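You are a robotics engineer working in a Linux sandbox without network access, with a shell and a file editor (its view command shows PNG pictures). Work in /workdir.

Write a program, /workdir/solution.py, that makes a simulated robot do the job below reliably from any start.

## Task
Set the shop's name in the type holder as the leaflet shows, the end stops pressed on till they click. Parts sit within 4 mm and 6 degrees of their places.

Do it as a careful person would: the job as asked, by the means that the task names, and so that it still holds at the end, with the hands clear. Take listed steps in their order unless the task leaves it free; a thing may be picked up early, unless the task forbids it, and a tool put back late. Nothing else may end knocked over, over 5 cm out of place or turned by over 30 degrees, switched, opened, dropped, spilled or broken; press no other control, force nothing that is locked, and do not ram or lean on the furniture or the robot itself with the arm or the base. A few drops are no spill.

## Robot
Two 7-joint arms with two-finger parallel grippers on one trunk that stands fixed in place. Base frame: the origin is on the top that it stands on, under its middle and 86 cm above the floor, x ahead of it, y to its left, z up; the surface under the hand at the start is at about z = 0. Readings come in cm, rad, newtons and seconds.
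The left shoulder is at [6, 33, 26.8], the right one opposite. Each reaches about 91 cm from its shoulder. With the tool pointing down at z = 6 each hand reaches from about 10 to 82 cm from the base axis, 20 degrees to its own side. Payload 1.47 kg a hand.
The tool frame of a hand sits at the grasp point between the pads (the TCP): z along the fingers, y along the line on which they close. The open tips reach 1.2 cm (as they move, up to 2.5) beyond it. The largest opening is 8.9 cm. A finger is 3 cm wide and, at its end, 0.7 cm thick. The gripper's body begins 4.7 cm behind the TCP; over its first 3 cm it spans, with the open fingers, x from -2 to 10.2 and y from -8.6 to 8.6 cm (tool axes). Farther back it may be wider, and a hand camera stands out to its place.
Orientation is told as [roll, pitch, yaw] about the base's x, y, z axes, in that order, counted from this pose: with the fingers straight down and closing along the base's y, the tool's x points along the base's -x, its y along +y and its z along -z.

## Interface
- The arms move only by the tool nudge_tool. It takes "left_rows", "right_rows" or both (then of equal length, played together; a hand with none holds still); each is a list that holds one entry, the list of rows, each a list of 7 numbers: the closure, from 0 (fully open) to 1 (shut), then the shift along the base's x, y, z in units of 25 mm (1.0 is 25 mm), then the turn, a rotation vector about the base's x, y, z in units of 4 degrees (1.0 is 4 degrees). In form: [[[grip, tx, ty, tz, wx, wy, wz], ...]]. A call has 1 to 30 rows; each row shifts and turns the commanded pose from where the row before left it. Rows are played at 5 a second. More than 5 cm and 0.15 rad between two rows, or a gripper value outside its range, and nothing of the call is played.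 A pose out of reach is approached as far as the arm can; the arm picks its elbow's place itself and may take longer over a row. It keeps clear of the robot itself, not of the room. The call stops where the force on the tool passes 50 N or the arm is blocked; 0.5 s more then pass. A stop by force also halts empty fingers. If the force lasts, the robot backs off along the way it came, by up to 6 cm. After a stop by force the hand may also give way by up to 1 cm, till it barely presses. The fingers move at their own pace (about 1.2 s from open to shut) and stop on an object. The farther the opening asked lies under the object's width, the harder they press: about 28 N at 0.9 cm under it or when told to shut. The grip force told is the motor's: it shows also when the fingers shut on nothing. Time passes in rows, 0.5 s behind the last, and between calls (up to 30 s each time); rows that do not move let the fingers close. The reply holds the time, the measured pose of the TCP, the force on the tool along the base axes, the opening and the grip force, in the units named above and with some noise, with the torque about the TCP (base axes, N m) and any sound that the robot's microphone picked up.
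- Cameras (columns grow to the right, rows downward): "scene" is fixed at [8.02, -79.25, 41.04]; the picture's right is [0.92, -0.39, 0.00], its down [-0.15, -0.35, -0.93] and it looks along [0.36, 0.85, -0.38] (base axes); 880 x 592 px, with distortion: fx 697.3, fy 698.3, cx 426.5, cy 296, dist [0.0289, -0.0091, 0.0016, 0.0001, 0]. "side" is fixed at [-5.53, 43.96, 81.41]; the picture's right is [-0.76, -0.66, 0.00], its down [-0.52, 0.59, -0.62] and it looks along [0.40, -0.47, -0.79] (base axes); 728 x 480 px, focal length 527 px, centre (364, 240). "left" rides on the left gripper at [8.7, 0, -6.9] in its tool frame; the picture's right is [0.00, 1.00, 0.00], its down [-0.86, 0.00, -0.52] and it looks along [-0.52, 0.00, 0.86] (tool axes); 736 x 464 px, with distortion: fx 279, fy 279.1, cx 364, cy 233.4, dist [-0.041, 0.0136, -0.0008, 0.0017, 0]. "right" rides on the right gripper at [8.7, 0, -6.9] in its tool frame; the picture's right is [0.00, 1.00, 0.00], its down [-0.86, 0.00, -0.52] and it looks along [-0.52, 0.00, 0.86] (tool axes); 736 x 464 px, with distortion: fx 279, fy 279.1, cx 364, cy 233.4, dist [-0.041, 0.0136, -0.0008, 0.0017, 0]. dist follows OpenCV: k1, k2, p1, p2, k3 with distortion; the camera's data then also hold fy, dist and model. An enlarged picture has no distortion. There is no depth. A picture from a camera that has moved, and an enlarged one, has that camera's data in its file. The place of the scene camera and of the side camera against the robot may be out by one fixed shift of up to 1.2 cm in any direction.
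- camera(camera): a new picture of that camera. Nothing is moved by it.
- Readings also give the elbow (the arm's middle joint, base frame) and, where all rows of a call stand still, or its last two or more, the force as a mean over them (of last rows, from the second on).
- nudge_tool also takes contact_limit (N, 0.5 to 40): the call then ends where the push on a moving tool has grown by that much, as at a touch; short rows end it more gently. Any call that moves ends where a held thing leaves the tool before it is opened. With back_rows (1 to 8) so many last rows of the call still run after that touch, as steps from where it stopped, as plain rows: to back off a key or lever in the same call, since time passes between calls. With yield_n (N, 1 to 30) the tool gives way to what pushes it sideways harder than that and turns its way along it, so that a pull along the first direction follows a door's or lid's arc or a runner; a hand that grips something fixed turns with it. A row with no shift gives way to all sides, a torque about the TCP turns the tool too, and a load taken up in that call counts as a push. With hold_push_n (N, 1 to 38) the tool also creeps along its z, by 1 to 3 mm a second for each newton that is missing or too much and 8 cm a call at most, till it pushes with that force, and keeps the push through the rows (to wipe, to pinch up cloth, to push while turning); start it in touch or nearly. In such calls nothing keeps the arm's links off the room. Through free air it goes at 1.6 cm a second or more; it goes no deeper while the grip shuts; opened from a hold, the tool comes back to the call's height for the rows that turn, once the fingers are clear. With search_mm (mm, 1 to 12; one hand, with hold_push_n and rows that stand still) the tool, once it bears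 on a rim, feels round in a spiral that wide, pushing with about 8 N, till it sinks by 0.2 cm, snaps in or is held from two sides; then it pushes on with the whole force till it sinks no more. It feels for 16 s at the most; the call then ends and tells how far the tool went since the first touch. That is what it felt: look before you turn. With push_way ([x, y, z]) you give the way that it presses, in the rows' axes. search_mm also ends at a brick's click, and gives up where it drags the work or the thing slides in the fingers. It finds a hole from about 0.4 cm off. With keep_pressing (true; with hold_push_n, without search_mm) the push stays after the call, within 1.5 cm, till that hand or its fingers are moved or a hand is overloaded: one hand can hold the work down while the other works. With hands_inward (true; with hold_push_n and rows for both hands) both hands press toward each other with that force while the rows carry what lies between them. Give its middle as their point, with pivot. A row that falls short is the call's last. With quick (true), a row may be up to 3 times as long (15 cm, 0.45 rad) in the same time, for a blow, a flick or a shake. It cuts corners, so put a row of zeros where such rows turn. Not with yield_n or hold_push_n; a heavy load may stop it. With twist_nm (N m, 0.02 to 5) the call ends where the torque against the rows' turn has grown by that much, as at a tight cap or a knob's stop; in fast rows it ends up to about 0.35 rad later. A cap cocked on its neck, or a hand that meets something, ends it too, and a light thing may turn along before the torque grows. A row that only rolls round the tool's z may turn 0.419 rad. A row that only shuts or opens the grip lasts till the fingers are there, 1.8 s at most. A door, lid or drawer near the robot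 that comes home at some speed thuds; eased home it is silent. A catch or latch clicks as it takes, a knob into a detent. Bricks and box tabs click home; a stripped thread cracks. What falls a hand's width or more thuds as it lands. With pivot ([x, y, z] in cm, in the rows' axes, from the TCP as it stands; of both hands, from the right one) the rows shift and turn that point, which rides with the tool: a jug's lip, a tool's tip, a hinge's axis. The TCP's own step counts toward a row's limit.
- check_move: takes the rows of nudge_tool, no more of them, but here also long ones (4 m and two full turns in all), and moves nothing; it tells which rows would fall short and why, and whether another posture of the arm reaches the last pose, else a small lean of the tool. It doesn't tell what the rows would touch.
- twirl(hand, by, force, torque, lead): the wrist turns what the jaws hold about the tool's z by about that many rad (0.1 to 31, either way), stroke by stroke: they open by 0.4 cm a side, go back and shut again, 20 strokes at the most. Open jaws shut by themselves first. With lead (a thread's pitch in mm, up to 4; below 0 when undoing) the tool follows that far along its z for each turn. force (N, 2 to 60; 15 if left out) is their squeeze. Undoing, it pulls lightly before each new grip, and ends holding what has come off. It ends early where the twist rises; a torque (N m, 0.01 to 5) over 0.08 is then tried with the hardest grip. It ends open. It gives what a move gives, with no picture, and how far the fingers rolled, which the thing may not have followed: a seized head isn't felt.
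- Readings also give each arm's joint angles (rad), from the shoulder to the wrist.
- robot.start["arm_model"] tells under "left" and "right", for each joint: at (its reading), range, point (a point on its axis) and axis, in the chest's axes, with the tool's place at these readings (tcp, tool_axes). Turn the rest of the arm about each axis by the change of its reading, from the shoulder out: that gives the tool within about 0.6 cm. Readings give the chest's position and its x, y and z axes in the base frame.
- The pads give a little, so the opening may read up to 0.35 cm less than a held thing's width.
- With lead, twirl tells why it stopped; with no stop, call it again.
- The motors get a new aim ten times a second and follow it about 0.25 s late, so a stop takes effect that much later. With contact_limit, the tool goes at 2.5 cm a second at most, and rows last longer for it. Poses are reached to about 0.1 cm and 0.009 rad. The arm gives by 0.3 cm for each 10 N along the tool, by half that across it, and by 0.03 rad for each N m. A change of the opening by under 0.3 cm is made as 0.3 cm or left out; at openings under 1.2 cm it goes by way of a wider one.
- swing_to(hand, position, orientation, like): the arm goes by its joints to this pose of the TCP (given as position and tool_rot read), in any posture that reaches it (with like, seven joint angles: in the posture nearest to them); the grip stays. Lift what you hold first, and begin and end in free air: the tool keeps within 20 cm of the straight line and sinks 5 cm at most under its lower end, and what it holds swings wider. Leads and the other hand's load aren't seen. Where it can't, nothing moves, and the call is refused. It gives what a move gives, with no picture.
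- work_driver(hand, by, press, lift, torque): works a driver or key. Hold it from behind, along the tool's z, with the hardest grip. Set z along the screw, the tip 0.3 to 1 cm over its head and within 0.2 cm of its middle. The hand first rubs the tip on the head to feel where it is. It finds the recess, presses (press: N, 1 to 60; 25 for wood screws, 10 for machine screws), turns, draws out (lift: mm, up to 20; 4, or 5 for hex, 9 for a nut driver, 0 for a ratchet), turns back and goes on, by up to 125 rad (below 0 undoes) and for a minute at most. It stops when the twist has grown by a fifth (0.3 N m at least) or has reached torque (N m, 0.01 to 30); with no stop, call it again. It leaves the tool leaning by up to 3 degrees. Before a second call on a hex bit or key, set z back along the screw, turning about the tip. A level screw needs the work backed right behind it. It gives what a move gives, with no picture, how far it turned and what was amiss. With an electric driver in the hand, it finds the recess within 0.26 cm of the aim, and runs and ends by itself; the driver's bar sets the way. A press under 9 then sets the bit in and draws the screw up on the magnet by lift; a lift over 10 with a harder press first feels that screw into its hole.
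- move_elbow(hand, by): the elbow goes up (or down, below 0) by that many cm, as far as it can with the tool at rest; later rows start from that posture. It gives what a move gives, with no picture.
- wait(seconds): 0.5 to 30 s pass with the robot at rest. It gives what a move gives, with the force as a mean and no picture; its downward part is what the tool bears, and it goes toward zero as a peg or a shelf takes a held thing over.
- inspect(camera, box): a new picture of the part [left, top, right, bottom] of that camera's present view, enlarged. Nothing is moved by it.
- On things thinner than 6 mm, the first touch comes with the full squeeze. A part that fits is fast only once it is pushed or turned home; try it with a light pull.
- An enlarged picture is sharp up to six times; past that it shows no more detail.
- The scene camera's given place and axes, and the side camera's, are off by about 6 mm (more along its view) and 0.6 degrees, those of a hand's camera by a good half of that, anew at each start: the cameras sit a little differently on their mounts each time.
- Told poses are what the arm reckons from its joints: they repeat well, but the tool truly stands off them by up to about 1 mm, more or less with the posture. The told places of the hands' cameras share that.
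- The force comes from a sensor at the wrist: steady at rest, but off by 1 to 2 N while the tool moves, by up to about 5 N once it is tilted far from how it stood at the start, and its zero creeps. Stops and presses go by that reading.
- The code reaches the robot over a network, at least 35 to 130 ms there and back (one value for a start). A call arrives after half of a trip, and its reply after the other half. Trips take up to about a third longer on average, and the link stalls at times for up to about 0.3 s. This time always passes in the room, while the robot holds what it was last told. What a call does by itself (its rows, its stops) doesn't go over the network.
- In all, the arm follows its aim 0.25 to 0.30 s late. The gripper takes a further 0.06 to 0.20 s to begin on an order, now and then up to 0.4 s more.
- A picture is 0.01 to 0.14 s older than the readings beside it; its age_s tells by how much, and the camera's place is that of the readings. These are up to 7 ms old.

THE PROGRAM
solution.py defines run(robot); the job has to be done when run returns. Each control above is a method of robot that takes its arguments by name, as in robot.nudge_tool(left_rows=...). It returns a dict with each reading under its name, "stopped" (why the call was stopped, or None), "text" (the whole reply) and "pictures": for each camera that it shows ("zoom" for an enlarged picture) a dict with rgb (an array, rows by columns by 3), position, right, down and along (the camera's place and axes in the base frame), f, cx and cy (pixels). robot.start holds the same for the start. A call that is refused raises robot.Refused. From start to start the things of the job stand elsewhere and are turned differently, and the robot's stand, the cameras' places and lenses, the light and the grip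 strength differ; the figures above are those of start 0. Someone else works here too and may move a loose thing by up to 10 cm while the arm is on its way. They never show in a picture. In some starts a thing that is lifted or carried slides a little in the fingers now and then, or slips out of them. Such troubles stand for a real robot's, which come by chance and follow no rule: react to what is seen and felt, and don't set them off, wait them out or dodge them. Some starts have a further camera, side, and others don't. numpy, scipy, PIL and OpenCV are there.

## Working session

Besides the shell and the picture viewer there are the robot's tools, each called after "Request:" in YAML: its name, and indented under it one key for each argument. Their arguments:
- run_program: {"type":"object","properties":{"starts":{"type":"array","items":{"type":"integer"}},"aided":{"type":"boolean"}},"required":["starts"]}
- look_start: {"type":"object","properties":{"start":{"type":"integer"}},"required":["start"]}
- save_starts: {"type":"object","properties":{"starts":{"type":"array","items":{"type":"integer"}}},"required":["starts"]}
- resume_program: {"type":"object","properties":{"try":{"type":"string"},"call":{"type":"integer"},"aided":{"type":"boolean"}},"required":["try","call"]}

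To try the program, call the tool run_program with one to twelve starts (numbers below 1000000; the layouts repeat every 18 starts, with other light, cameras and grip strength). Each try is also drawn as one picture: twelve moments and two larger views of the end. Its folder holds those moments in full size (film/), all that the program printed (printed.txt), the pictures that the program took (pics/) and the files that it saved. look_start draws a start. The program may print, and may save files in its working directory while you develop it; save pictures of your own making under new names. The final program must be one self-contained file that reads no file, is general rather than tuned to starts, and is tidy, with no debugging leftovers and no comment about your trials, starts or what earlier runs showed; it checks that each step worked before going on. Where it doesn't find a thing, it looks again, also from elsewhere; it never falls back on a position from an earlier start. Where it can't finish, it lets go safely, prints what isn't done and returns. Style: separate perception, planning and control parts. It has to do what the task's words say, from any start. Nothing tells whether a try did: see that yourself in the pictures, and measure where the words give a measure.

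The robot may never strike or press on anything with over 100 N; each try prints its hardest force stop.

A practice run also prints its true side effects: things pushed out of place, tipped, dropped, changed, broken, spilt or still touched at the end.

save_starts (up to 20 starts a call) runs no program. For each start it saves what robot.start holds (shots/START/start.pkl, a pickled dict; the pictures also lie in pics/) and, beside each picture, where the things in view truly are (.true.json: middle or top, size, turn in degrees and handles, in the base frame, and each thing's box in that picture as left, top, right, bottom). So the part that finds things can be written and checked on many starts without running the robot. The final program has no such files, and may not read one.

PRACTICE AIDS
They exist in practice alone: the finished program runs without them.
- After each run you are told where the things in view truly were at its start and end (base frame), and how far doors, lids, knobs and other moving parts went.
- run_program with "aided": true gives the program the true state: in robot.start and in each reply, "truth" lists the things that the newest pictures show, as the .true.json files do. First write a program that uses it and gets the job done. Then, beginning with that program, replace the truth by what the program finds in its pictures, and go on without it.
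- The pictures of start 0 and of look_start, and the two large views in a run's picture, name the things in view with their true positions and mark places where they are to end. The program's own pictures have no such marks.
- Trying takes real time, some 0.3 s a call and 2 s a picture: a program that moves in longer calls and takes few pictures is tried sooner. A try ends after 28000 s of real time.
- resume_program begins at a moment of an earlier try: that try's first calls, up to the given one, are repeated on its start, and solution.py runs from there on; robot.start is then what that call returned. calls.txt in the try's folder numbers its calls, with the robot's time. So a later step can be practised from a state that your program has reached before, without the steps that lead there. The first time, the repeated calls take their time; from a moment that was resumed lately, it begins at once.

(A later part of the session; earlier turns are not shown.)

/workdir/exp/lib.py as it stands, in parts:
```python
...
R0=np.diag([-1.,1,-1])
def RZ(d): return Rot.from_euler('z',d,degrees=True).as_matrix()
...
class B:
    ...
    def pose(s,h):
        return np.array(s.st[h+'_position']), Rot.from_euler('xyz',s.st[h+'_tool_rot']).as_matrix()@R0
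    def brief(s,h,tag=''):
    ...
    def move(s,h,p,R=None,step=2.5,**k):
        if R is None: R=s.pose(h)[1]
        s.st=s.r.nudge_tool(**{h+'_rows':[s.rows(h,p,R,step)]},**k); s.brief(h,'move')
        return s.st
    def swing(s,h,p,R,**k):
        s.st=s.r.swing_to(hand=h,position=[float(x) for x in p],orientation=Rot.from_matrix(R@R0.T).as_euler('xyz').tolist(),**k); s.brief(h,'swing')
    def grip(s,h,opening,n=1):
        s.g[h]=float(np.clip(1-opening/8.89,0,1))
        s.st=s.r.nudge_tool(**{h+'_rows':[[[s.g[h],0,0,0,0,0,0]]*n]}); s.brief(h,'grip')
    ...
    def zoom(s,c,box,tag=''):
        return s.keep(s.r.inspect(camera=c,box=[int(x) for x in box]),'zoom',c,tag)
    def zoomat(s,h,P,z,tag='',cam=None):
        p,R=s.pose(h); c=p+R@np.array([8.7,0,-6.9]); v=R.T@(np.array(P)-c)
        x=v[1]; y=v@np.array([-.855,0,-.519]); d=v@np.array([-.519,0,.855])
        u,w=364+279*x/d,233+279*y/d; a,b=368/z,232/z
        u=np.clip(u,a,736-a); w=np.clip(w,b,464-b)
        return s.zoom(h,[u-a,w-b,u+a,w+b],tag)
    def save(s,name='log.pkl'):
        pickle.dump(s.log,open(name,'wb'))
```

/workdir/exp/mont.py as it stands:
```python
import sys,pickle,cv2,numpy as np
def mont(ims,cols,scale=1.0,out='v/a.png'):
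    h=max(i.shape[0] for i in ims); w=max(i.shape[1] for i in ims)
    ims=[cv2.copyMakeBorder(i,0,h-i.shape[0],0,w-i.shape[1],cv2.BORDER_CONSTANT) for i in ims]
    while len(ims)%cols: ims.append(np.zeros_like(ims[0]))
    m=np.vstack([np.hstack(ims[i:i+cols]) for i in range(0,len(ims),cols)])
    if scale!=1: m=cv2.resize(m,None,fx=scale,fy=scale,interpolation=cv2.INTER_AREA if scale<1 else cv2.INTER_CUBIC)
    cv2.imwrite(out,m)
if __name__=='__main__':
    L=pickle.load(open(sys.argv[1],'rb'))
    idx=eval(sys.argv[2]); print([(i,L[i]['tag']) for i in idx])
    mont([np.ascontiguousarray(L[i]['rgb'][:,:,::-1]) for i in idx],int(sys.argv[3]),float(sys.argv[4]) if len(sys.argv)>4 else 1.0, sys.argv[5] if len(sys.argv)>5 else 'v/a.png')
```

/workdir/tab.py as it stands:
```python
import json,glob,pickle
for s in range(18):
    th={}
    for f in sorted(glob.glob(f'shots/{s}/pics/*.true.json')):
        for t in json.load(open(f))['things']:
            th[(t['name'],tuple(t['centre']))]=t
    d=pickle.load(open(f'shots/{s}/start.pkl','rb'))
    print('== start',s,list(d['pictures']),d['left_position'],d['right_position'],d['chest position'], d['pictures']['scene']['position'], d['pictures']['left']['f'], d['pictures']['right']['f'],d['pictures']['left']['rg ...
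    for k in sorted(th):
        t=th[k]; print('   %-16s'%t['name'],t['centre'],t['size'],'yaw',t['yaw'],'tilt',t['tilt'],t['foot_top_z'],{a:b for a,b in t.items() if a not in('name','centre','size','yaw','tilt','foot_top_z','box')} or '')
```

View /workdir/v/a.png

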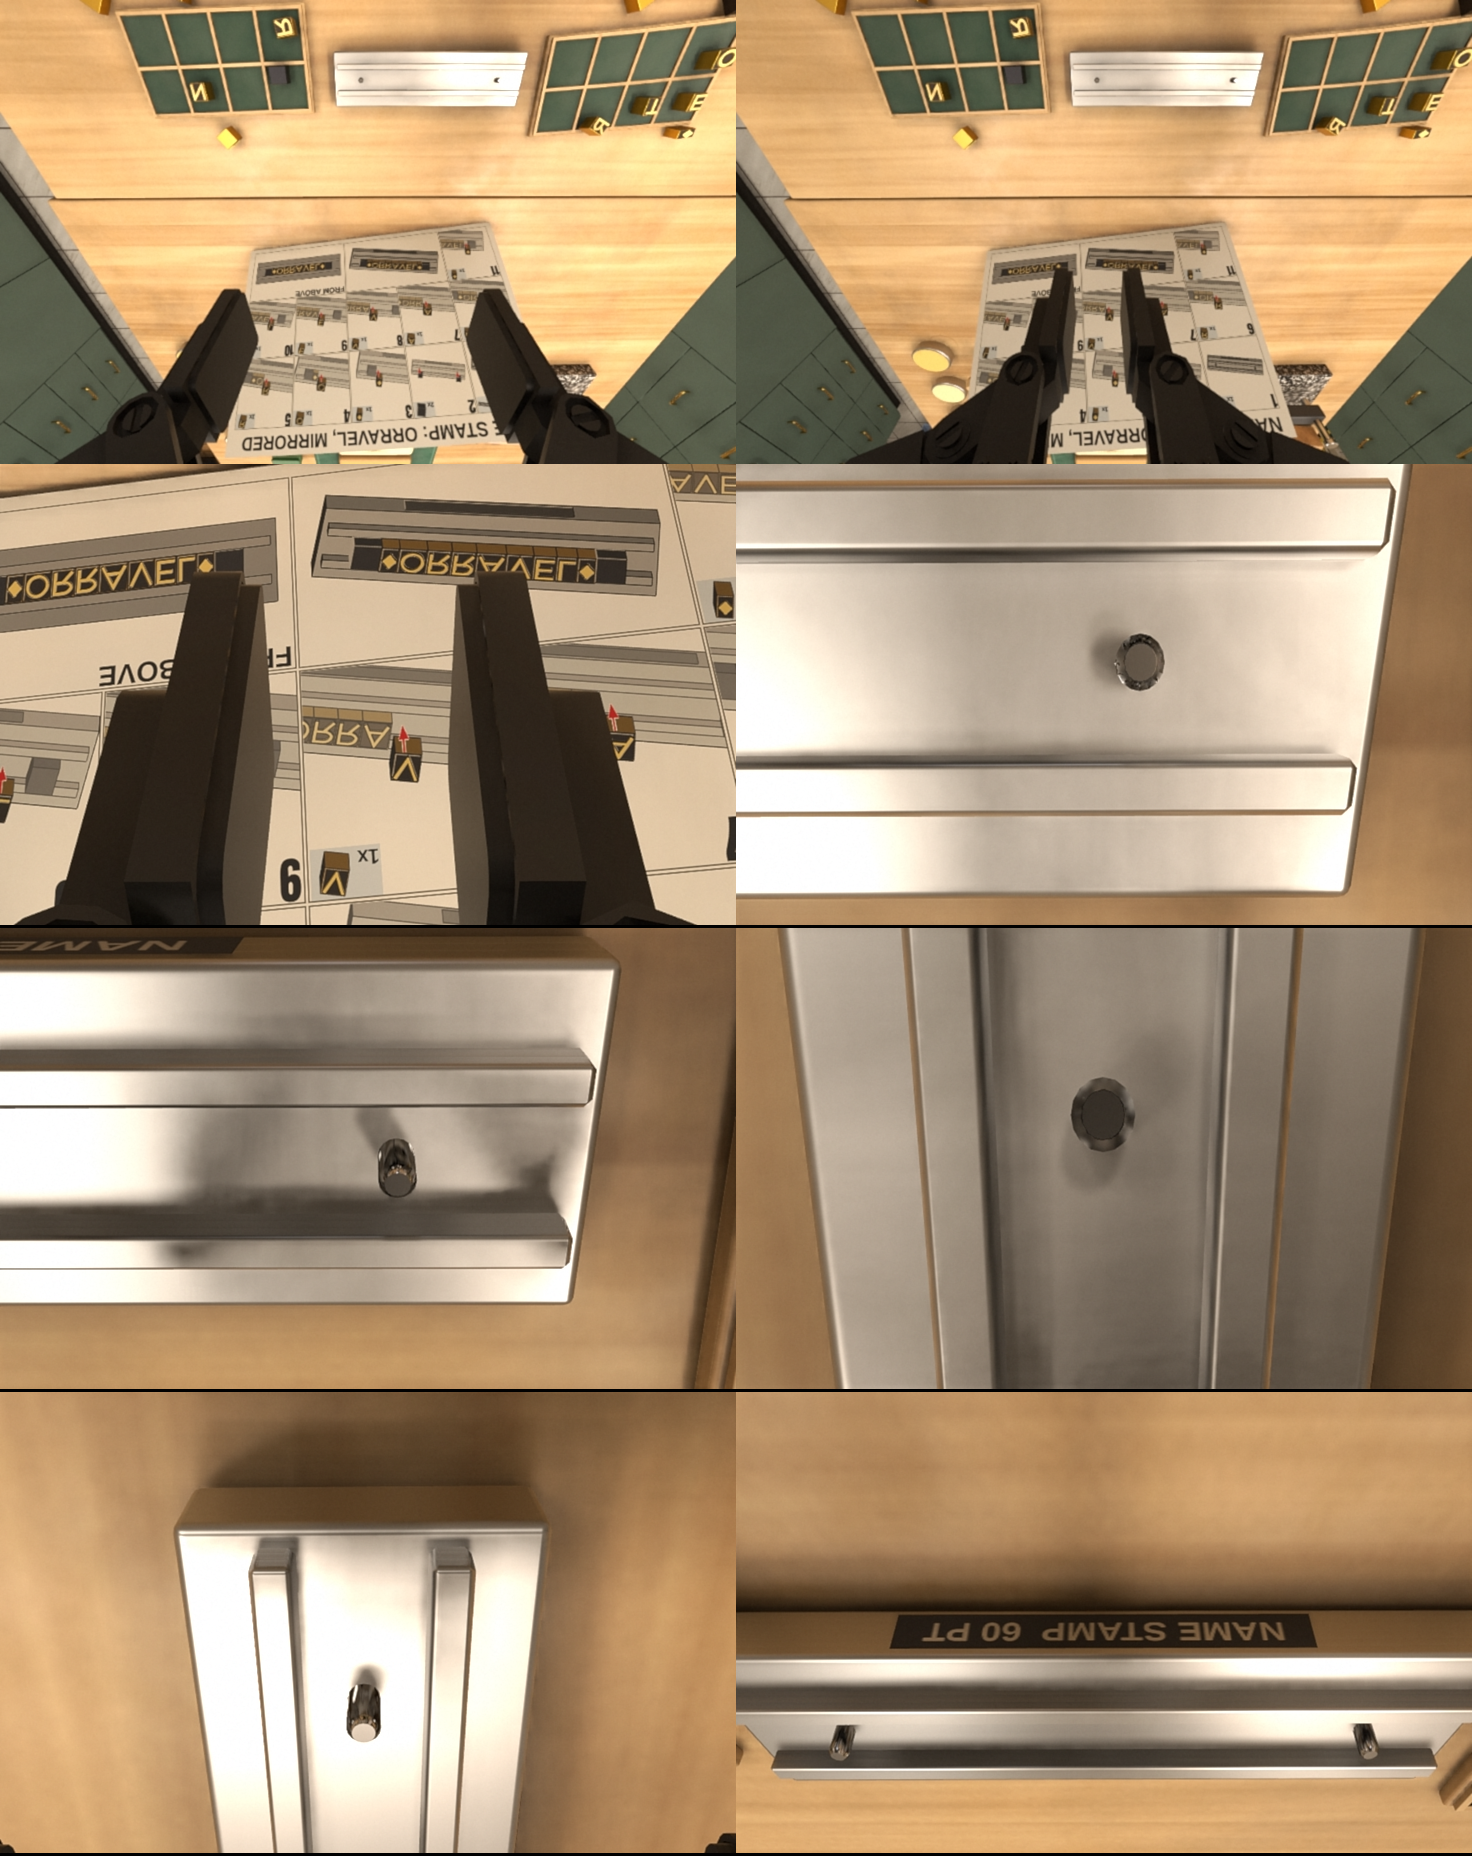

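```bash
cd /workdir
cat > exp/e3.py <<'E'
def run(robot):
    b=B(robot)
    b.move('right',[33,-38,22],R0); b.move('left',[33,38,22],R0)
    for h,sg in (('right',-1),('left',1)):
        b.move(h,[34,38*sg,12],R0)
        for op in (8.89,6.5,4.0,2.0):
            b.grip(h,op,2)
            if op>5:
                w=int(op*15)
                b.zoom(h,[364-w-100,255,364-w+84,371],f'f{op}')
                b.zoom(h,[364+w-84,255,364+w+100,371],f'f{op}')
            else: b.zoom(h,[272,250,456,366],f'f{op}')
        b.grip(h,8.89)
    b.move('right',[33,-42,25],R0)
    S=[t for t in robot.start['truth'] if t['name']=='end stop' and t['tilt']>80]
    if S:
        P=np.array(S[0]['centre']); print(S[0]); h='left'
        for yaw in (0,-90,180,90):
            R=RZ(yaw)@R0
            try:
                b.swing(h,P+RZ(yaw)@np.array([-3,0,7.]),R); b.zoomat(h,P,6,f'stop{yaw}')
            except robot.Refused as e: print('refused',e)
    b.save()
E
cat exp/lib.py exp/e3.py > solution.py
```

```text
(no output)
```

Request:
run_program:
  starts: [8,16]
  aided: true

```text
start 8: the program ran to its end; ended at 37 s after 35 calls; force stops 0; side effects: none; picture: runs/005_start8/film.png
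truly, at the start (base frame, cm): type holder middle [22.5, 0.7, 1.7], turned -163.0 degrees; diamond type middle [17.0, 37.8, 1.1], turned -101.0 degrees; letter l type middle [29.4, -14.0, 2.2], turned -176.0 degrees; letter e type middle [18.1, 20.5, 0.8], turned -123.0 degrees; letter v type middle [24.3, 20.6, 2.3], turned 138.0 degrees; letter a type middle [25.7, -19.4, 2.4], turned 40.0 degrees; letter r type middle [30.0, 25.4, 2.3], turned 21.0 degrees; letter r type middle [16.8, -26.0, 0.9], turned -158.0 degrees; letter o type middle [20.8, 30.0, 2.3], turned -88.0 degrees; diamond type middle [19.2, -10.0, 1.5], turned -19.0 degrees; end stop middle [33.7, 31.7, 1.0], turned 121.0 degrees; end stop middle [23.9, -30.5, 2.0], turned -50.0 degrees; letter t type middle [28.3, 31.4, 2.2], turned -90.0 degrees; leaflet middle [62.4, 12.4, 13.3], turned -98.0 degrees; type tray middle [25.5, 28.6, 0.7], turned -90.0 degrees; letter n type middle [28.2, -24.9, 2.2], turned -87.0 degrees
truly, at the end (base frame, cm): type holder middle [22.5, 0.7, 1.7], turned -163.0 degrees; diamond type middle [17.0, 37.8, 1.1], turned -101.0 degrees; letter l type middle [29.4, -14.0, 2.2], turned -176.0 degrees; letter e type middle [18.1, 20.5, 0.8], turned -123.0 degrees; letter v type middle [24.3, 20.6, 2.3], turned 138.0 degrees; letter a type middle [25.7, -19.4, 2.4], turned 40.0 degrees; letter r type middle [30.0, 25.4, 2.3], turned 21.0 degrees; letter r type middle [16.8, -26.0, 0.9], turned -158.0 degrees; letter o type middle [20.8, 30.0, 2.3], turned -88.0 degrees; diamond type middle [19.2, -10.0, 1.5], turned -19.0 degrees; end stop middle [33.7, 31.7, 1.0], turned 121.0 degrees; end stop middle [23.9, -30.5, 2.0], turned -50.0 degrees; letter t type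 middle [28.3, 31.4, 2.2], turned -90.0 degrees; type tray middle [25.5, 28.6, 0.7], turned -90.0 degrees; letter n type middle [28.2, -24.9, 2.2], turned -87.0 degrees; leaflet middle [62.4, 12.4, 13.3], turned -98.0 degrees
p t 13.0 right [33.99, -38.02, 12.0] [0.004, -0.002, 0.0] F [0.0, 0.3, -0.2] T [-0.05, 0.0, 0.0] open 1.99 0.1 q [0.466, -0.604, -0.691, 2.813, -0.487, 0.878, -2.948] STOP None {}
grip t 15.0 right [33.99, -38.02, 12.0] [0.004, -0.002, 0.0] F [0.0, 0.2, -0.3] T [-0.04, 0.0, 0.0] open 8.83 0.0 q [0.466, -0.604, -0.691, 2.813, -0.487, 0.878, -2.948] STOP None {}
move t 16.6 left [34.06, 38.02, 11.99] [0.003, 0.0, -0.002] F [0.0, -0.1, 0.1] T [0.01, -0.02, 0.01] open 8.88 0.0 q [1.162, -1.463, -1.196, 2.709, -1.187, 1.628, -2.382] STOP None {}
grip t 17.7 left [34.06, 38.0, 12.02] [0.003, 0.0, -0.002] F [0.1, -0.1, 0.1] T [0.01, 0.01, 0.0] open 8.88 0.1 q [1.162, -1.464, -1.194, 2.71, -1.187, 1.628, -2.382] STOP None {}
grip t 19.4 left [34.06, 38.02, 12.02] [-0.005, -0.004, -0.002] F [0.2, 0.0, 0.0] T [0.0, 0.02, 0.0] open 6.48 0.0 q [1.155, -1.47, -1.196, 2.71, -1.185, 1.627, -2.388] STOP None {}
grip t 21.1 left [34.06, 38.02, 12.02] [-0.005, -0.004, -0.002] F [0.2, 0.1, 0.0] T [-0.03, 0.02, -0.01] open 4.0 0.1 q [1.155, -1.47, -1.196, 2.71, -1.185, 1.627, -2.388] STOP None {}
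grip t 22.7 left [34.06, 38.02, 12.02] [-0.005, -0.004, -0.002] F [0.0, -0.1, 0.1] T [0.01, 0.0, 0.0] open 1.99 0.0 q [1.155, -1.47, -1.196, 2.71, -1.185, 1.627, -2.388] STOP None {}
grip t 24.7 left [34.06, 38.02, 12.01] [-0.005, -0.004, -0.002] F [0.0, 0.0, 0.2] T [-0.01, 0.0, 0.0] open 8.88 0.1 q [1.155, -1.47, -1.196, 2.71, -1.185, 1.627, -2.388] STOP None {}
move t 26.5 right [33.0, -41.93, 25.08] [0.002, -0.002, 0.0] F [-0.1, 0.1, -0.7] T [-0.02, -0.03, 0.0] open 8.83 0.1 q [0.635, -0.942, -0.702, 2.52, -0.553, 1.449, -2.896] STOP None {}
{'name': 'end stop', 'centre': [33.7, 31.7, 1.0], 'size': [2.0, 2.1, 2.0], 'yaw': 121.0, 'tilt': 90, 'foot_top_z': [0.0, 2.0]}
swing t 27.8 left [30.65, 31.68, 7.95] [0.005, 0.0, -0.003] F [0.1, 0.3, 0.2] T [-0.05, 0.01, 0.0] open 8.88 0.0 q [1.196, -1.382, -1.272, 2.883, -1.239, 1.466, -2.197] STOP None {}
swing t 32.1 left [33.72, 34.69, 8.0] [-0.002, 0.0, -1.571] F [0.1, -0.1, 0.0] T [0.01, 0.0, 0.01] open 8.88 0.0 q [-1.105, -0.808, 1.173, 2.827, 0.946, 0.963, 0.822] STOP None {}
swing t 34.0 left [36.65, 31.65, 7.94] [0.0, -0.002, 3.142] F [0.2, -0.1, 0.1] T [0.0, 0.02, 0.01] open 8.88 0.2 q [-0.229, -0.278, 0.297, 2.803, 0.141, 0.611, -0.059] STOP None {}
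swing t 36.3 left [33.71, 28.71, 7.99] [0.002, -0.003, 1.571] F [0.1, 0.2, -0.1] T [-0.04, 0.02, 0.01] open 8.88 0.0 q [0.56, -0.407, -0.464, 2.883, -0.304, 0.649, -1.196] STOP None {}

start 16: the program ran to its end; ended at 40 s after 35 calls; force stops 0; side effects: none; picture: runs/005_start16/film.png
truly, at the start (base frame, cm): type holder middle [34.2, -1.1, 1.7], turned 100.0 degrees; diamond type middle [23.8, 38.6, 1.2], turned -53.0 degrees; letter l type middle [23.5, -17.9, 0.7], turned -34.0 degrees; letter e type middle [36.9, 27.6, 1.2], turned -2.0 degrees; letter v type middle [32.4, 34.1, 2.2], turned -6.0 degrees; letter a type middle [36.9, -35.7, 2.4], turned 167.0 degrees; letter r type middle [22.4, 13.6, 0.9], turned -18.0 degrees; letter r type middle [33.4, -18.4, 2.2], turned 37.0 degrees; letter o type middle [30.7, 17.5, 2.2], turned 76.0 degrees; diamond type middle [23.3, -29.0, 0.6], turned -168.0 degrees; end stop middle [21.7, 24.7, 1.0], turned 177.0 degrees; end stop middle [28.1, -33.1, 2.0], turned 68.0 degrees; letter t type middle [32.7, 29.0, 2.2], turned -94.0 degrees; type tray middle [29.8, 26.5, 0.7], turned -94.0 degrees; leaflet middle [63.8, 1.3, 13.3], turned -87.0 degrees; letter n type middle [34.2, -28.9, 2.2], turned -91.0 degrees
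truly, at the end (base frame, cm): type holder middle [34.2, -1.1, 1.7], turned 100.0 degrees; diamond type middle [23.8, 38.6, 1.2], turned -53.0 degrees; letter l type middle [23.5, -17.9, 0.7], turned -34.0 degrees; letter e type middle [36.9, 27.6, 1.2], turned -2.0 degrees; letter v type middle [32.4, 34.1, 2.2], turned -6.0 degrees; letter a type middle [36.9, -35.7, 2.4], turned 167.0 degrees; letter r type middle [22.4, 13.6, 0.9], turned -18.0 degrees; letter r type middle [33.4, -18.4, 2.2], turned 37.0 degrees; letter o type middle [30.7, 17.5, 2.2], turned 76.0 degrees; diamond type middle [23.3, -29.0, 0.6], turned -168.0 degrees; end stop middle [21.7, 24.7, 1.0], turned 177.0 degrees; end stop middle [28.1, -33.1, 2.0], turned 68.0 degrees; type tray middle [29.8, 26.5, 0.7], turned -94.0 degrees; letter t type middle [32.7, 29.0, 2.2], turned -94.0 degrees; letter n type middle [34.2, -28.9, 2.2], turned -91.0 degrees; type board middle [31.5, -26.2, 0.7], turned -91.0 degrees
6] STOP None {}
grip t 13.0 right [33.91, -38.02, 12.05] [0.0, 0.0, -0.002] F [-0.2, 0.1, 0.0] T [-0.02, -0.02, 0.0] open 2.01 0.1 q [0.578, -0.663, -0.799, 2.803, -0.585, 0.927, -2.866] STOP None {}
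grip t 15.0 right [33.91, -38.02, 12.04] [0.0, 0.0, -0.002] F [-0.2, 0.2, 0.0] T [-0.04, -0.02, 0.0] open 8.88 0.1 q [0.578, -0.661, -0.799, 2.803, -0.585, 0.925, -2.866] STOP None {}
move t 16.7 left [33.94, 38.02, 12.04] [0.0, 0.002, 0.0] F [0.0, -0.2, 0.1] T [0.02, 0.0, -0.01] open 8.88 0.0 q [0.897, -0.96, -1.082, 2.759, -0.901, 1.173, -2.611] STOP None {}
grip t 17.8 left [33.96, 37.99, 11.99] [0.0, 0.0, 0.0] F [0.0, 0.0, -0.1] T [0.0, 0.02, 0.0] open 8.88 0.0 q [0.897, -0.958, -1.084, 2.761, -0.904, 1.169, -2.609] STOP None {}
grip t 19.9 left [33.96, 37.99, 11.99] [0.0, 0.0, 0.0] F [0.0, 0.0, -0.2] T [-0.01, 0.02, 0.0] open 6.48 0.1 q [0.897, -0.958, -1.084, 2.761, -0.904, 1.169, -2.609] STOP None {}
grip t 21.9 left [33.95, 37.97, 11.95] [0.0, 0.002, 0.0] F [0.0, 0.0, -0.1] T [-0.01, 0.02, 0.0] open 3.99 0.0 q [0.897, -0.958, -1.084, 2.761, -0.904, 1.169, -2.609] STOP None {}
grip t 23.9 left [33.95, 37.97, 11.95] [0.0, 0.002, 0.0] F [0.0, 0.1, -0.1] T [-0.02, 0.02, 0.0] open 2.01 0.0 q [0.897, -0.958, -1.084, 2.761, -0.904, 1.169, -2.609] STOP None {}
grip t 25.9 left [33.93, 38.03, 12.04] [0.0, 0.0, 0.002] F [0.0, 0.0, -0.2] T [-0.01, 0.02, -0.01] open 8.88 0.0 q [0.904, -0.972, -1.087, 2.759, -0.911, 1.182, -2.602] STOP None {}
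move t 27.8 right [33.06, -41.95, 25.05] [0.0, -0.001, 0.0] F [-0.1, -0.1, 0.0] T [0.01, 0.0, 0.0] open 8.88 0.1 q [0.634, -0.935, -0.702, 2.52, -0.552, 1.445, -2.897] STOP None {}
{'name': 'end stop', 'centre': [21.7, 24.7, 1.0], 'size': [2.0, 2.1, 2.0], 'yaw': 177.0, 'tilt': 90, 'foot_top_z': [0.0, 2.0]}
swing t 29.8 left [18.87, 24.62, 8.1] [0.002, 0.003, 0.0] F [0.0, 0.0, -0.3] T [0.02, -0.01, 0.0] open 8.88 0.0 q [1.414, -2.019, -1.223, 3.161, -1.211, 2.016, -1.707] STOP None {}
swing t 34.7 left [21.68, 27.71, 7.97] [0.002, -0.002, -1.572] F [0.1, -0.3, -0.2] T [0.05, 0.02, -0.01] open 8.88 0.1 q [1.922, -0.974, -1.122, 2.925, 2.133, -1.079, 0.131] STOP None {}
swing t 37.7 left [24.72, 24.67, 7.98] [-0.002, 0.0, -3.14] F [0.4, -0.1, 0.1] T [0.01, 0.06, 0.0] open 8.88 0.1 q [1.991, -0.634, -1.222, 2.74, 2.304, -0.848, -1.66] STOP None {}
swing t 39.9 left [21.69, 21.71, 7.97] [-0.004, 0.0, 1.571] F [0.1, 0.0, -0.3] T [-0.01, 0.03, -0.01] open 8.88 0.0 q [2.299, -0.977, -1.223, 2.838, 2.079, -1.107, -2.733] STOP None {}
```

```bash
cd /workdir; python3 - <<'E'
import sys; sys.path.insert(0,'exp')
from mont import *
ims=[]
for s in (8,16):
    L=pickle.load(open(f'runs/005_start{s}/log.pkl','rb'))
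    for p in L:
        if p['tag'].startswith('stop'):
            im=p['rgb'][50:410,188:548,::-1]
            ims.append((255*(im/255.)**0.6).astype(np.uint8))
mont(ims,4)
E
```

```text
(no output)
```

View /workdir/v/a.png

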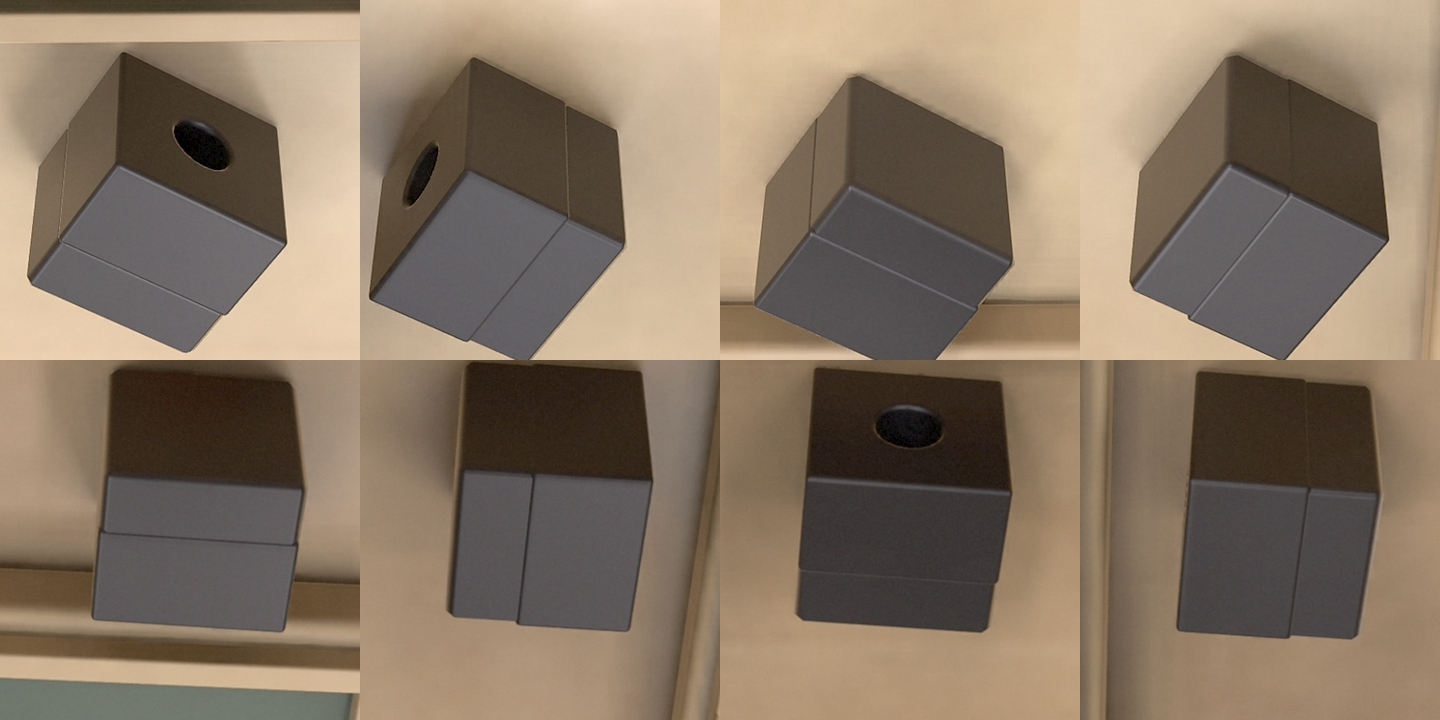

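```bash
cd /workdir
python3 - <<'E'
import sys; sys.path.insert(0,'exp')
from mont import *
L=pickle.load(open(f'runs/005_start8/log.pkl','rb'))
ims=[]
for i in (0,1,4,5):
    p=L[i]; im=p['rgb'][:,:,::-1]; print(p['tag'],p['f'],p['cx'],p['cy'],p['state']['right_opening'])
    im=(255*(im/255.)**0.5).astype(np.uint8)
    ims.append(im)
mont(ims,2)
E
```

```text
f8.89 1066.0 922.1 -82.8 8.88
f8.89 1074.3 -185.6 -83.5 8.88
f4.0 1089.6 368.9 -64.9 4.0
f2.0 1089.6 368.9 -64.9 1.99
```

View /workdir/v/a.png

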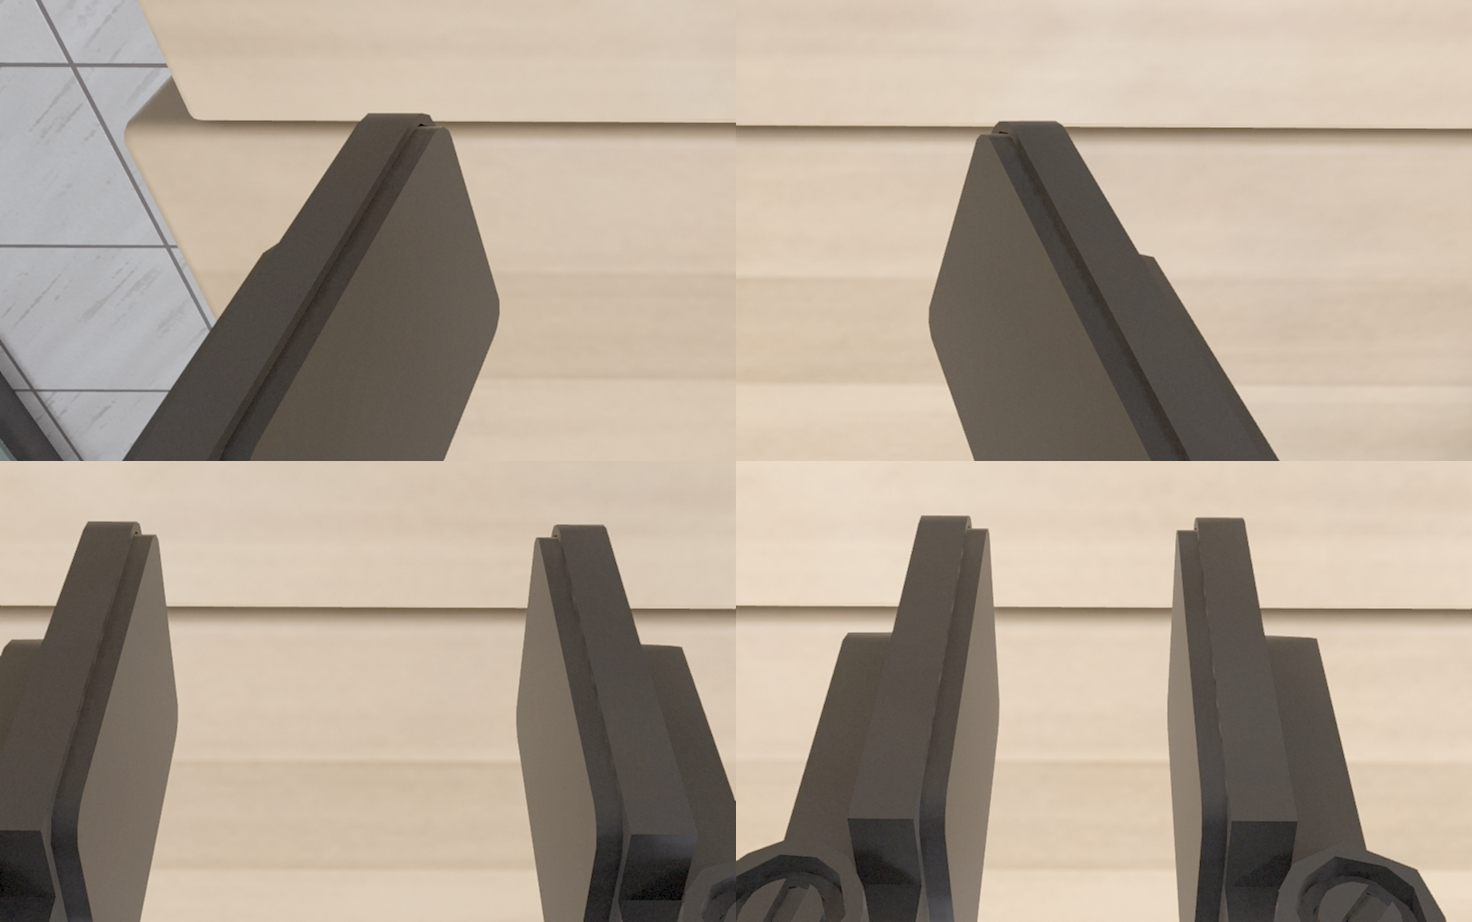

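```bash
cd /workdir; cat > src/a_geometry.py <<'E'
import itertools
import math

import cv2
import numpy as np
from scipy.optimize import least_squares
from scipy.spatial.transform import Rotation

# --------------------------------------------------------------------------
# Geometry (cm, rad)
# --------------------------------------------------------------------------

EX, EY, EZ = np.eye(3)
HANDS = ("left", "right")
TOOL_DOWN = np.diag([-1.0, 1.0, -1.0])
CORNERS = np.array(list(itertools.product((-1.0, 1.0), repeat=3)))


def unit(v):
    return np.asarray(v, float) / np.linalg.norm(v)


def turn(vector):
    """Rotation matrix of a rotation vector."""
    return cv2.Rodrigues(np.asarray(vector, float))[0]


def turn_vector(matrix):
    return Rotation.from_matrix(matrix).as_rotvec()


def yaw(angle):
    return turn(EZ * angle)


class Pose:
    """A rigid transform: axes (columns of rot) and origin."""

    def __init__(self, rot=None, pos=(0.0, 0.0, 0.0)):
        self.rot = np.eye(3) if rot is None else np.asarray(rot, float)
        self.pos = np.asarray(pos, float)

    def __matmul__(self, other):
        return Pose(self.rot @ other.rot, self.rot @ other.pos + self.pos)

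    def inv(self):
        return Pose(self.rot.T, -self.rot.T @ self.pos)

    def out(self, points):
        """Local points in the parent frame."""
        return np.asarray(points, float) @ self.rot.T + self.pos

    def into(self, points):
        """Parent points in the local frame."""
        return (np.asarray(points, float) - self.pos) @ self.rot

    def shifted(self, step):
        return Pose(self.rot, self.pos + step)

    def nudged(self, step):
        """Shifted by step[:3] and turned about its origin by step[3:6], in parent axes."""
        return Pose(turn(step[3:6]) @ self.rot, self.pos + step[:3])

    def step_to(self, other):
        return np.r_[other.pos - self.pos, turn_vector(other.rot @ self.rot.T)]
E
cat > src/c_view.py <<'E'


class View:
    """A picture with its camera, whose axes are right, down and along."""

    def __init__(self, picture, mount_error=None):
        self.rgb = np.ascontiguousarray(picture["rgb"])
        self.height, self.width = self.rgb.shape[:2]
        self.focal = np.array([picture["f"], picture.get("fy", picture["f"])], float)
        self.centre = np.array([picture["cx"], picture["cy"]], float) - 0.5
        self.dist = np.array(picture.get("dist", np.zeros(5)), float)
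        axes = np.column_stack([picture[k] for k in ("right", "down", "along")])
        self.pose = Pose(Rotation.from_matrix(axes).as_matrix(), picture["position"])
        if mount_error is not None:
            self.pose = self.pose @ mount_error
        self._log = None

    @property
    def log(self):
        """Lightly smoothed log colour: edges in it count alike in light and shade."""
        if self._log is None:
            self._log = np.log(cv2.GaussianBlur(self.rgb.astype(np.float32), (0, 0), 0.8) + 12.0)
        return self._log

    def pixels(self, local):
        """Pixels of points given in the camera's own frame."""
        xy = local[..., :2] / np.maximum(local[..., 2:], 1e-3)
        if self.dist.any():
            k1, k2, p1, p2, k3 = self.dist
            x, y = xy[..., 0], xy[..., 1]
            r2 = np.minimum(x * x + y * y, 4.0)
            gain = 1 + r2 * (k1 + r2 * (k2 + r2 * k3))
            xy = np.stack([x * gain + 2 * p1 * x * y + p2 * (r2 + 2 * x * x),
                           y * gain + p1 * (r2 + 2 * y * y) + 2 * p2 * x * y], -1)
        return xy * self.focal + self.centre

    def project(self, points):
        return self.pixels(self.pose.into(points))

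    def rays(self, pixels):
        xy = (np.asarray(pixels, float).reshape(-1, 2) - self.centre) / self.focal
        if self.dist.any():
            xy = cv2.undistortPoints(xy[:, None], np.eye(3), self.dist)[:, 0]
        rays = np.c_[xy, np.ones(len(xy))] @ self.pose.rot.T
        return rays / np.linalg.norm(rays, axis=1, keepdims=True)

    def on_level(self, pixels, height):
        """Where the rays through these pixels meet a level plane."""
        rays = self.rays(pixels)
        reach = (height - self.pose.pos[2]) / np.minimum(rays[:, 2], -1e-3)
        return self.pose.pos + rays * reach[:, None]

    def scale(self, point):
        """Pixels to a centimetre at this point."""
        return self.focal[0] / max(self.pose.into(point)[2], 1.0)

    def inside(self, pixels, margin=0):
        u, v = pixels[..., 0], pixels[..., 1]
        return (u >= margin) & (u <= self.width - 1 - margin) & (v >= margin) & (v <= self.height - 1 - margin)

    def sample(self, image, pixels):
        """Values of an image of this view at a two-dimensional array of pixels."""
        grid = np.ascontiguousarray(pixels, np.float32)
        return cv2.remap(image, grid, None, cv2.INTER_LINEAR, borderMode=cv2.BORDER_REPLICATE)


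def edge_points(segments, spacing):
    """Points along segments [(a, b), ...], with their directions and segment numbers."""
    points, ways, owners = [], [], []
    for k, (a, b) in enumerate(np.asarray(segments, float)):
        count = max(2, int(np.linalg.norm(b - a) / spacing))
        points.append(a + (b - a) * ((np.arange(count) + 0.5) / count)[:, None])
        ways.append(np.tile(unit(b - a), (count, 1)))
        owners.append(np.full(count, k))
    return np.vstack(points), np.vstack(ways), np.concatenate(owners)


def edge_slopes(view, pixels, normals, reach):
    """Colour slope across edges: one row for each pixel, at offsets -reach to reach."""
    offsets = np.arange(-reach - 1, reach + 2)
    across = pixels[:, None] + offsets[None, :, None] * normals[:, None]
    along = normals[:, None, ::-1] * (1.5, -1.5)
    profile = sum(view.sample(view.log, across + k * along) for k in (-1, 0, 1)) / 3
    return (profile[:, 2:] - profile[:, :-2]) / 2


def peak_offsets(strength, pull=0.0):
    """Offset and height of each row's best peak; pull favours the row's middle."""
    reach = strength.shape[1] // 2
    offsets = np.arange(-reach, reach + 1)
    left, mid, right = strength[:, :-2], strength[:, 1:-1], strength[:, 2:]
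    peaks = np.where((mid >= left) & (mid >= right), mid, 0.0)
    best = np.argmax(peaks * np.exp(-pull * (offsets[1:-1] / reach) ** 2), axis=1)
    rows = np.arange(len(best))
    a, b, c = left[rows, best], mid[rows, best], right[rows, best]
    fine = np.clip(0.5 * (c - a) / np.maximum(2 * b - a - c, 1e-6), -0.5, 0.5)
    return offsets[1:-1][best] + fine, peaks[rows, best]


def image_normals(pixels, pixels_ahead):
    way = pixels_ahead - pixels
    way /= np.maximum(np.linalg.norm(way, axis=1, keepdims=True), 1e-9)
    return way[:, ::-1] * (1.0, -1.0)
E
cat > exp/fing.py <<'E'
import pickle,sys,glob
exec(open('src/a_geometry.py').read()+open('src/c_view.py').read())
def tip(o): return 1.2+5.5*(math.sqrt(1-((o/2-0.9)/5.5)**2)-0.7644)
def toolpose(st,h): return Pose(Rotation.from_euler('xyz',st[h+'_tool_rot']).as_matrix()@TOOL_DOWN,st[h+'_position'])
def segs(o,g):
    t=tip(o); h=o/2; out=[]
    th,xo,zt,zp,xp=g
    for s in(-1,1):
        out+=[((xo,s*(h+th),t-.5),(xo,s*(h+th),t-1.4)),((xo-.1,s*(h+.3),t+zt),(xo-.1,s*(h+.55),t+zt)),((1.1,s*h,t-zp),(-1.1,s*h,t-zp)),((-xp,s*h,t-.6),(-xp,s*h,t-2.8))]
    return np.array(out)
groups=[];M=[]
for f in sys.argv[1:]:
    L=pickle.load(open(f,'rb'))
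    for h in HANDS:
        G=[(View(p),p['state'][h+'_opening']) for p in L if p['cam']==h and p['tag'][0]=='f']
        M+=[toolpose(p['state'],h).inv()@View(p).pose for p in L if p['cam']==h]
        groups.append(G)
nom=Pose(Rotation.from_matrix([m.rot for m in M]).mean().as_matrix(),np.mean([m.pos for m in M],0))
print(nom.pos,nom.rot.round(4),np.std([m.pos for m in M],0))
g0=np.array([.7,1.6,-.1,.1,1.5])
X=np.r_[g0,np.zeros(6*len(groups))]
def pts(o,g):
    S=segs(o,g); t=np.linspace(0,1,12)[None,:,None]
    return (S[:,:1]*(1-t)+S[:,1:]*t).reshape(-1,3), np.repeat(S[:,1]-S[:,0],12,0)
for reach in (60,30,12,6,4):
    obs=[]
    for k,G in enumerate(groups):
        cam=nom.nudged(X[5+6*k:11+6*k])
        for v,o in G:
            P,W=pts(o,X[:5]); px=v.pixels(cam.into(P)); n=image_normals(px,v.pixels(cam.into(P+.01*W)))
            inner=np.c_[np.zeros(len(P)),np.sign(P[:,1])*(o/2+.3),np.full(len(P),tip(o)-1)]
            inner[:,0]=0.8
            n*=np.sign(np.sum(n*(px-v.pixels(cam.into(inner))),1))[:,None]
            off,s=peak_offsets(edge_slopes(v,px,n,reach).mean(2))
            ok=v.inside(px,3)&(s>.08)
            obs.append((k,v,o,ok,n,px+off[:,None]*n))
    def res(X):
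        r=[]
        for k,v,o,ok,n,q in obs:
            cam=nom.nudged(X[5+6*k:11+6*k]); P,W=pts(o,X[:5])
            r.append(np.sum((v.pixels(cam.into(P))-q)*n,1)[ok])
        return np.r_[np.concatenate(r),(X[:5]-g0)/([.1,.1,.1,.002,.002] if reach<20 else .002),(X[5:].reshape(-1,6)/[.3,.3,.3,.006,.006,.006]).ravel()]
    s=least_squares(res,X,loss='soft_l1',f_scale=max(.5,reach/10)); X=s.x
    print(reach,np.median(abs(s.fun)),X[:5].round(3))
print(np.c_[X[5:].reshape(-1,6)[:,:3],np.degrees(X[5:].reshape(-1,6)[:,3:])].round(3))
for k,v,o,ok,n,q in obs[:12]:
    cam=nom.nudged(X[5+6*k:11+6*k]); P,W=pts(o,X[:5]); r=np.where(ok,np.sum((v.pixels(cam.into(P))-q)*n,1),np.nan).reshape(8,12)
    print(k,o,np.array([np.median(a[np.isfinite(a)]) if np.isfinite(a).any() else np.nan for a in r]).round(2))
E
python3 exp/fing.py runs/005_start8/log.pkl runs/005_start16/log.pkl
```

```text
[ 8.68492289 -0.02142274 -6.89266284] [[ 1.000e-04 -8.563e-01 -5.164e-01]
 [ 1.000e+00  2.000e-04 -1.000e-04]
 [ 1.000e-04 -5.164e-01  8.563e-01]] [0.05635668 0.0534545  0.02765116]
60 0.772191926424882 [ 0.692  1.579 -0.101  0.098  1.473]
30 0.34656615549760933 [ 0.687  1.58  -0.1    0.1    1.481]
12 0.23833713756291397 [ 0.689  1.55  -0.096  0.1    1.5  ]
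6 0.19785998807387728 [ 0.689  1.551 -0.099  0.1    1.5  ]
4 0.18650108216553393 [ 0.685  1.556 -0.11   0.1    1.5  ]
[[ 0.355  0.187  0.003 -0.356 -0.368 -0.135]
 [-0.13   0.237  0.115  0.154 -0.323 -0.378]
 [-0.441 -0.142 -0.158 -0.252 -0.361 -0.11 ]
 [-0.246  0.248 -0.142  0.381 -0.485 -0.061]]
0 8.88 [ 0.13  0.24 -0.29 -0.26   nan   nan   nan   nan]
0 8.88 [  nan   nan   nan   nan -0.37  0.74 -0.36 -0.19]
0 6.48 [-0.21 -0.16  0.15  0.11   nan   nan   nan   nan]
0 6.48 [  nan   nan   nan   nan -0.3  -0.09 -0.08 -0.03]
0 4.0 [ 0.25 -0.02 -0.27 -0.33  0.25 -0.04 -0.31 -0.4 ]
0 1.99 [-0.66 -0.    0.29  0.3  -0.52  0.03  0.28  0.23]
1 8.88 [ 0.01  0.09 -0.08 -0.05   nan   nan   nan   nan]
1 8.88 [  nan   nan   nan   nan  0.52  0.05 -0.03  0.06]
1 6.48 [-0.07  0.15  0.27  0.23   nan   nan   nan   nan]
1 6.48 [ nan  nan  nan  nan 0.18 0.02 0.3  0.31]
1 4.0 [ 0.41 -0.05 -0.19 -0.16  0.41 -0.11 -0.04 -0.05]
1 1.99 [-0.3  -0.13  0.48  0.51 -0.52 -0.16  0.58  0.67]
```

```bash
cd /workdir; cat > exp/m.py <<'E'
import pickle,sys,glob
exec(open('src/a_geometry.py').read()+open('src/c_view.py').read())
def toolpose(st,h): return Pose(Rotation.from_euler('xyz',st[h+'_tool_rot']).as_matrix()@TOOL_DOWN,st[h+'_position'])
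N=np.array([[0,-.8563,-.5164],[1,0,0],[0,-.5164,.8563]])
for s in range(0,18,2):
    d=pickle.load(open(f'shots/{s}/start.pkl','rb'))
    for h in HANDS:
        m=toolpose(d,h).inv()@View(d['pictures'][h]).pose; print(s,h,m.pos.round(3),np.degrees(turn_vector(m.rot@N.T)).round(2),end=' | ')
    print()
L=pickle.load(open('runs/005_start8/log.pkl','rb'))
for p in L[::2]:
    m=toolpose(p['state'],p['cam']).inv()@View(p).pose; print(p['tag'],p['cam'],m.pos.round(3),np.degrees(turn_vector(m.rot@N.T)).round(2))
E
python3 exp/m.py
```

```text
0 left [ 8.736 -0.051 -6.877] [-0.14 -0.11 -0.01] | 0 right [ 8.636 -0.04  -6.927] [-0.11 -0.01  0.05] | 
2 left [ 8.68 -0.07 -6.85] [ 0.07 -0.01 -0.02] | 2 right [ 8.544e+00  1.000e-03 -6.793e+00] [ 0.1  -0.09  0.07] | 
4 left [ 8.7    0.056 -6.86 ] [-0.01 -0.09 -0.05] | 4 right [ 8.72  0.   -6.91] [ 0.01 -0.03 -0.05] | 
6 left [ 8.614 -0.051 -6.873] [-0.03 -0.06 -0.1 ] | 6 right [ 8.653  0.036 -6.919] [-0.06 -0.05 -0.08] | 
8 left [ 8.65   0.013 -6.88 ] [-0.1  -0.03 -0.07] | 8 right [ 8.724 -0.024 -6.913] [-0.09  0.02 -0.06] | 
10 left [ 8.714 -0.036 -6.873] [ 0.03 -0.06  0.08] | 10 right [ 8.65 -0.04 -6.9 ] [ 0.01 -0.01  0.1 ] | 
12 left [ 8.706 -0.084 -6.917] [-0.03 -0.09  0.08] | 12 right [ 8.61 -0.02 -6.95] [-0.01 -0.13  0.11] | 
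14 left [ 8.62   0.069 -6.88 ] [-0.1  -0.04 -0.01] | 14 right [ 8.73  0.03 -6.94] [-0.01  0.03  0.02] | 
16 left [ 8.78  -0.032 -6.85 ] [0.03 0.   0.12] | 16 right [ 8.66  -0.067 -6.92 ] [ 0.02 -0.03  0.  ] | 
f8.89 right [ 8.716 -0.032 -6.908] [ 0.02  0.03 -0.03]
f6.5 right [ 8.716 -0.032 -6.908] [ 0.03  0.03 -0.03]
f4.0 right [ 8.716 -0.022 -6.898] [ 0.03  0.03 -0.03]
f8.89 left [ 8.68   0.063 -6.87 ] [-0.08 -0.05 -0.  ]
f6.5 left [ 8.663  0.048 -6.885] [-0.05  0.08 -0.03]
f4.0 left [ 8.663  0.048 -6.885] [-0.05  0.08 -0.03]
stop0 left [ 8.7    0.078 -6.89 ] [ 0.02 -0.03 -0.01]
stop180 left [ 8.696 -0.076 -6.897] [ 0.04 -0.07 -0.  ]
```

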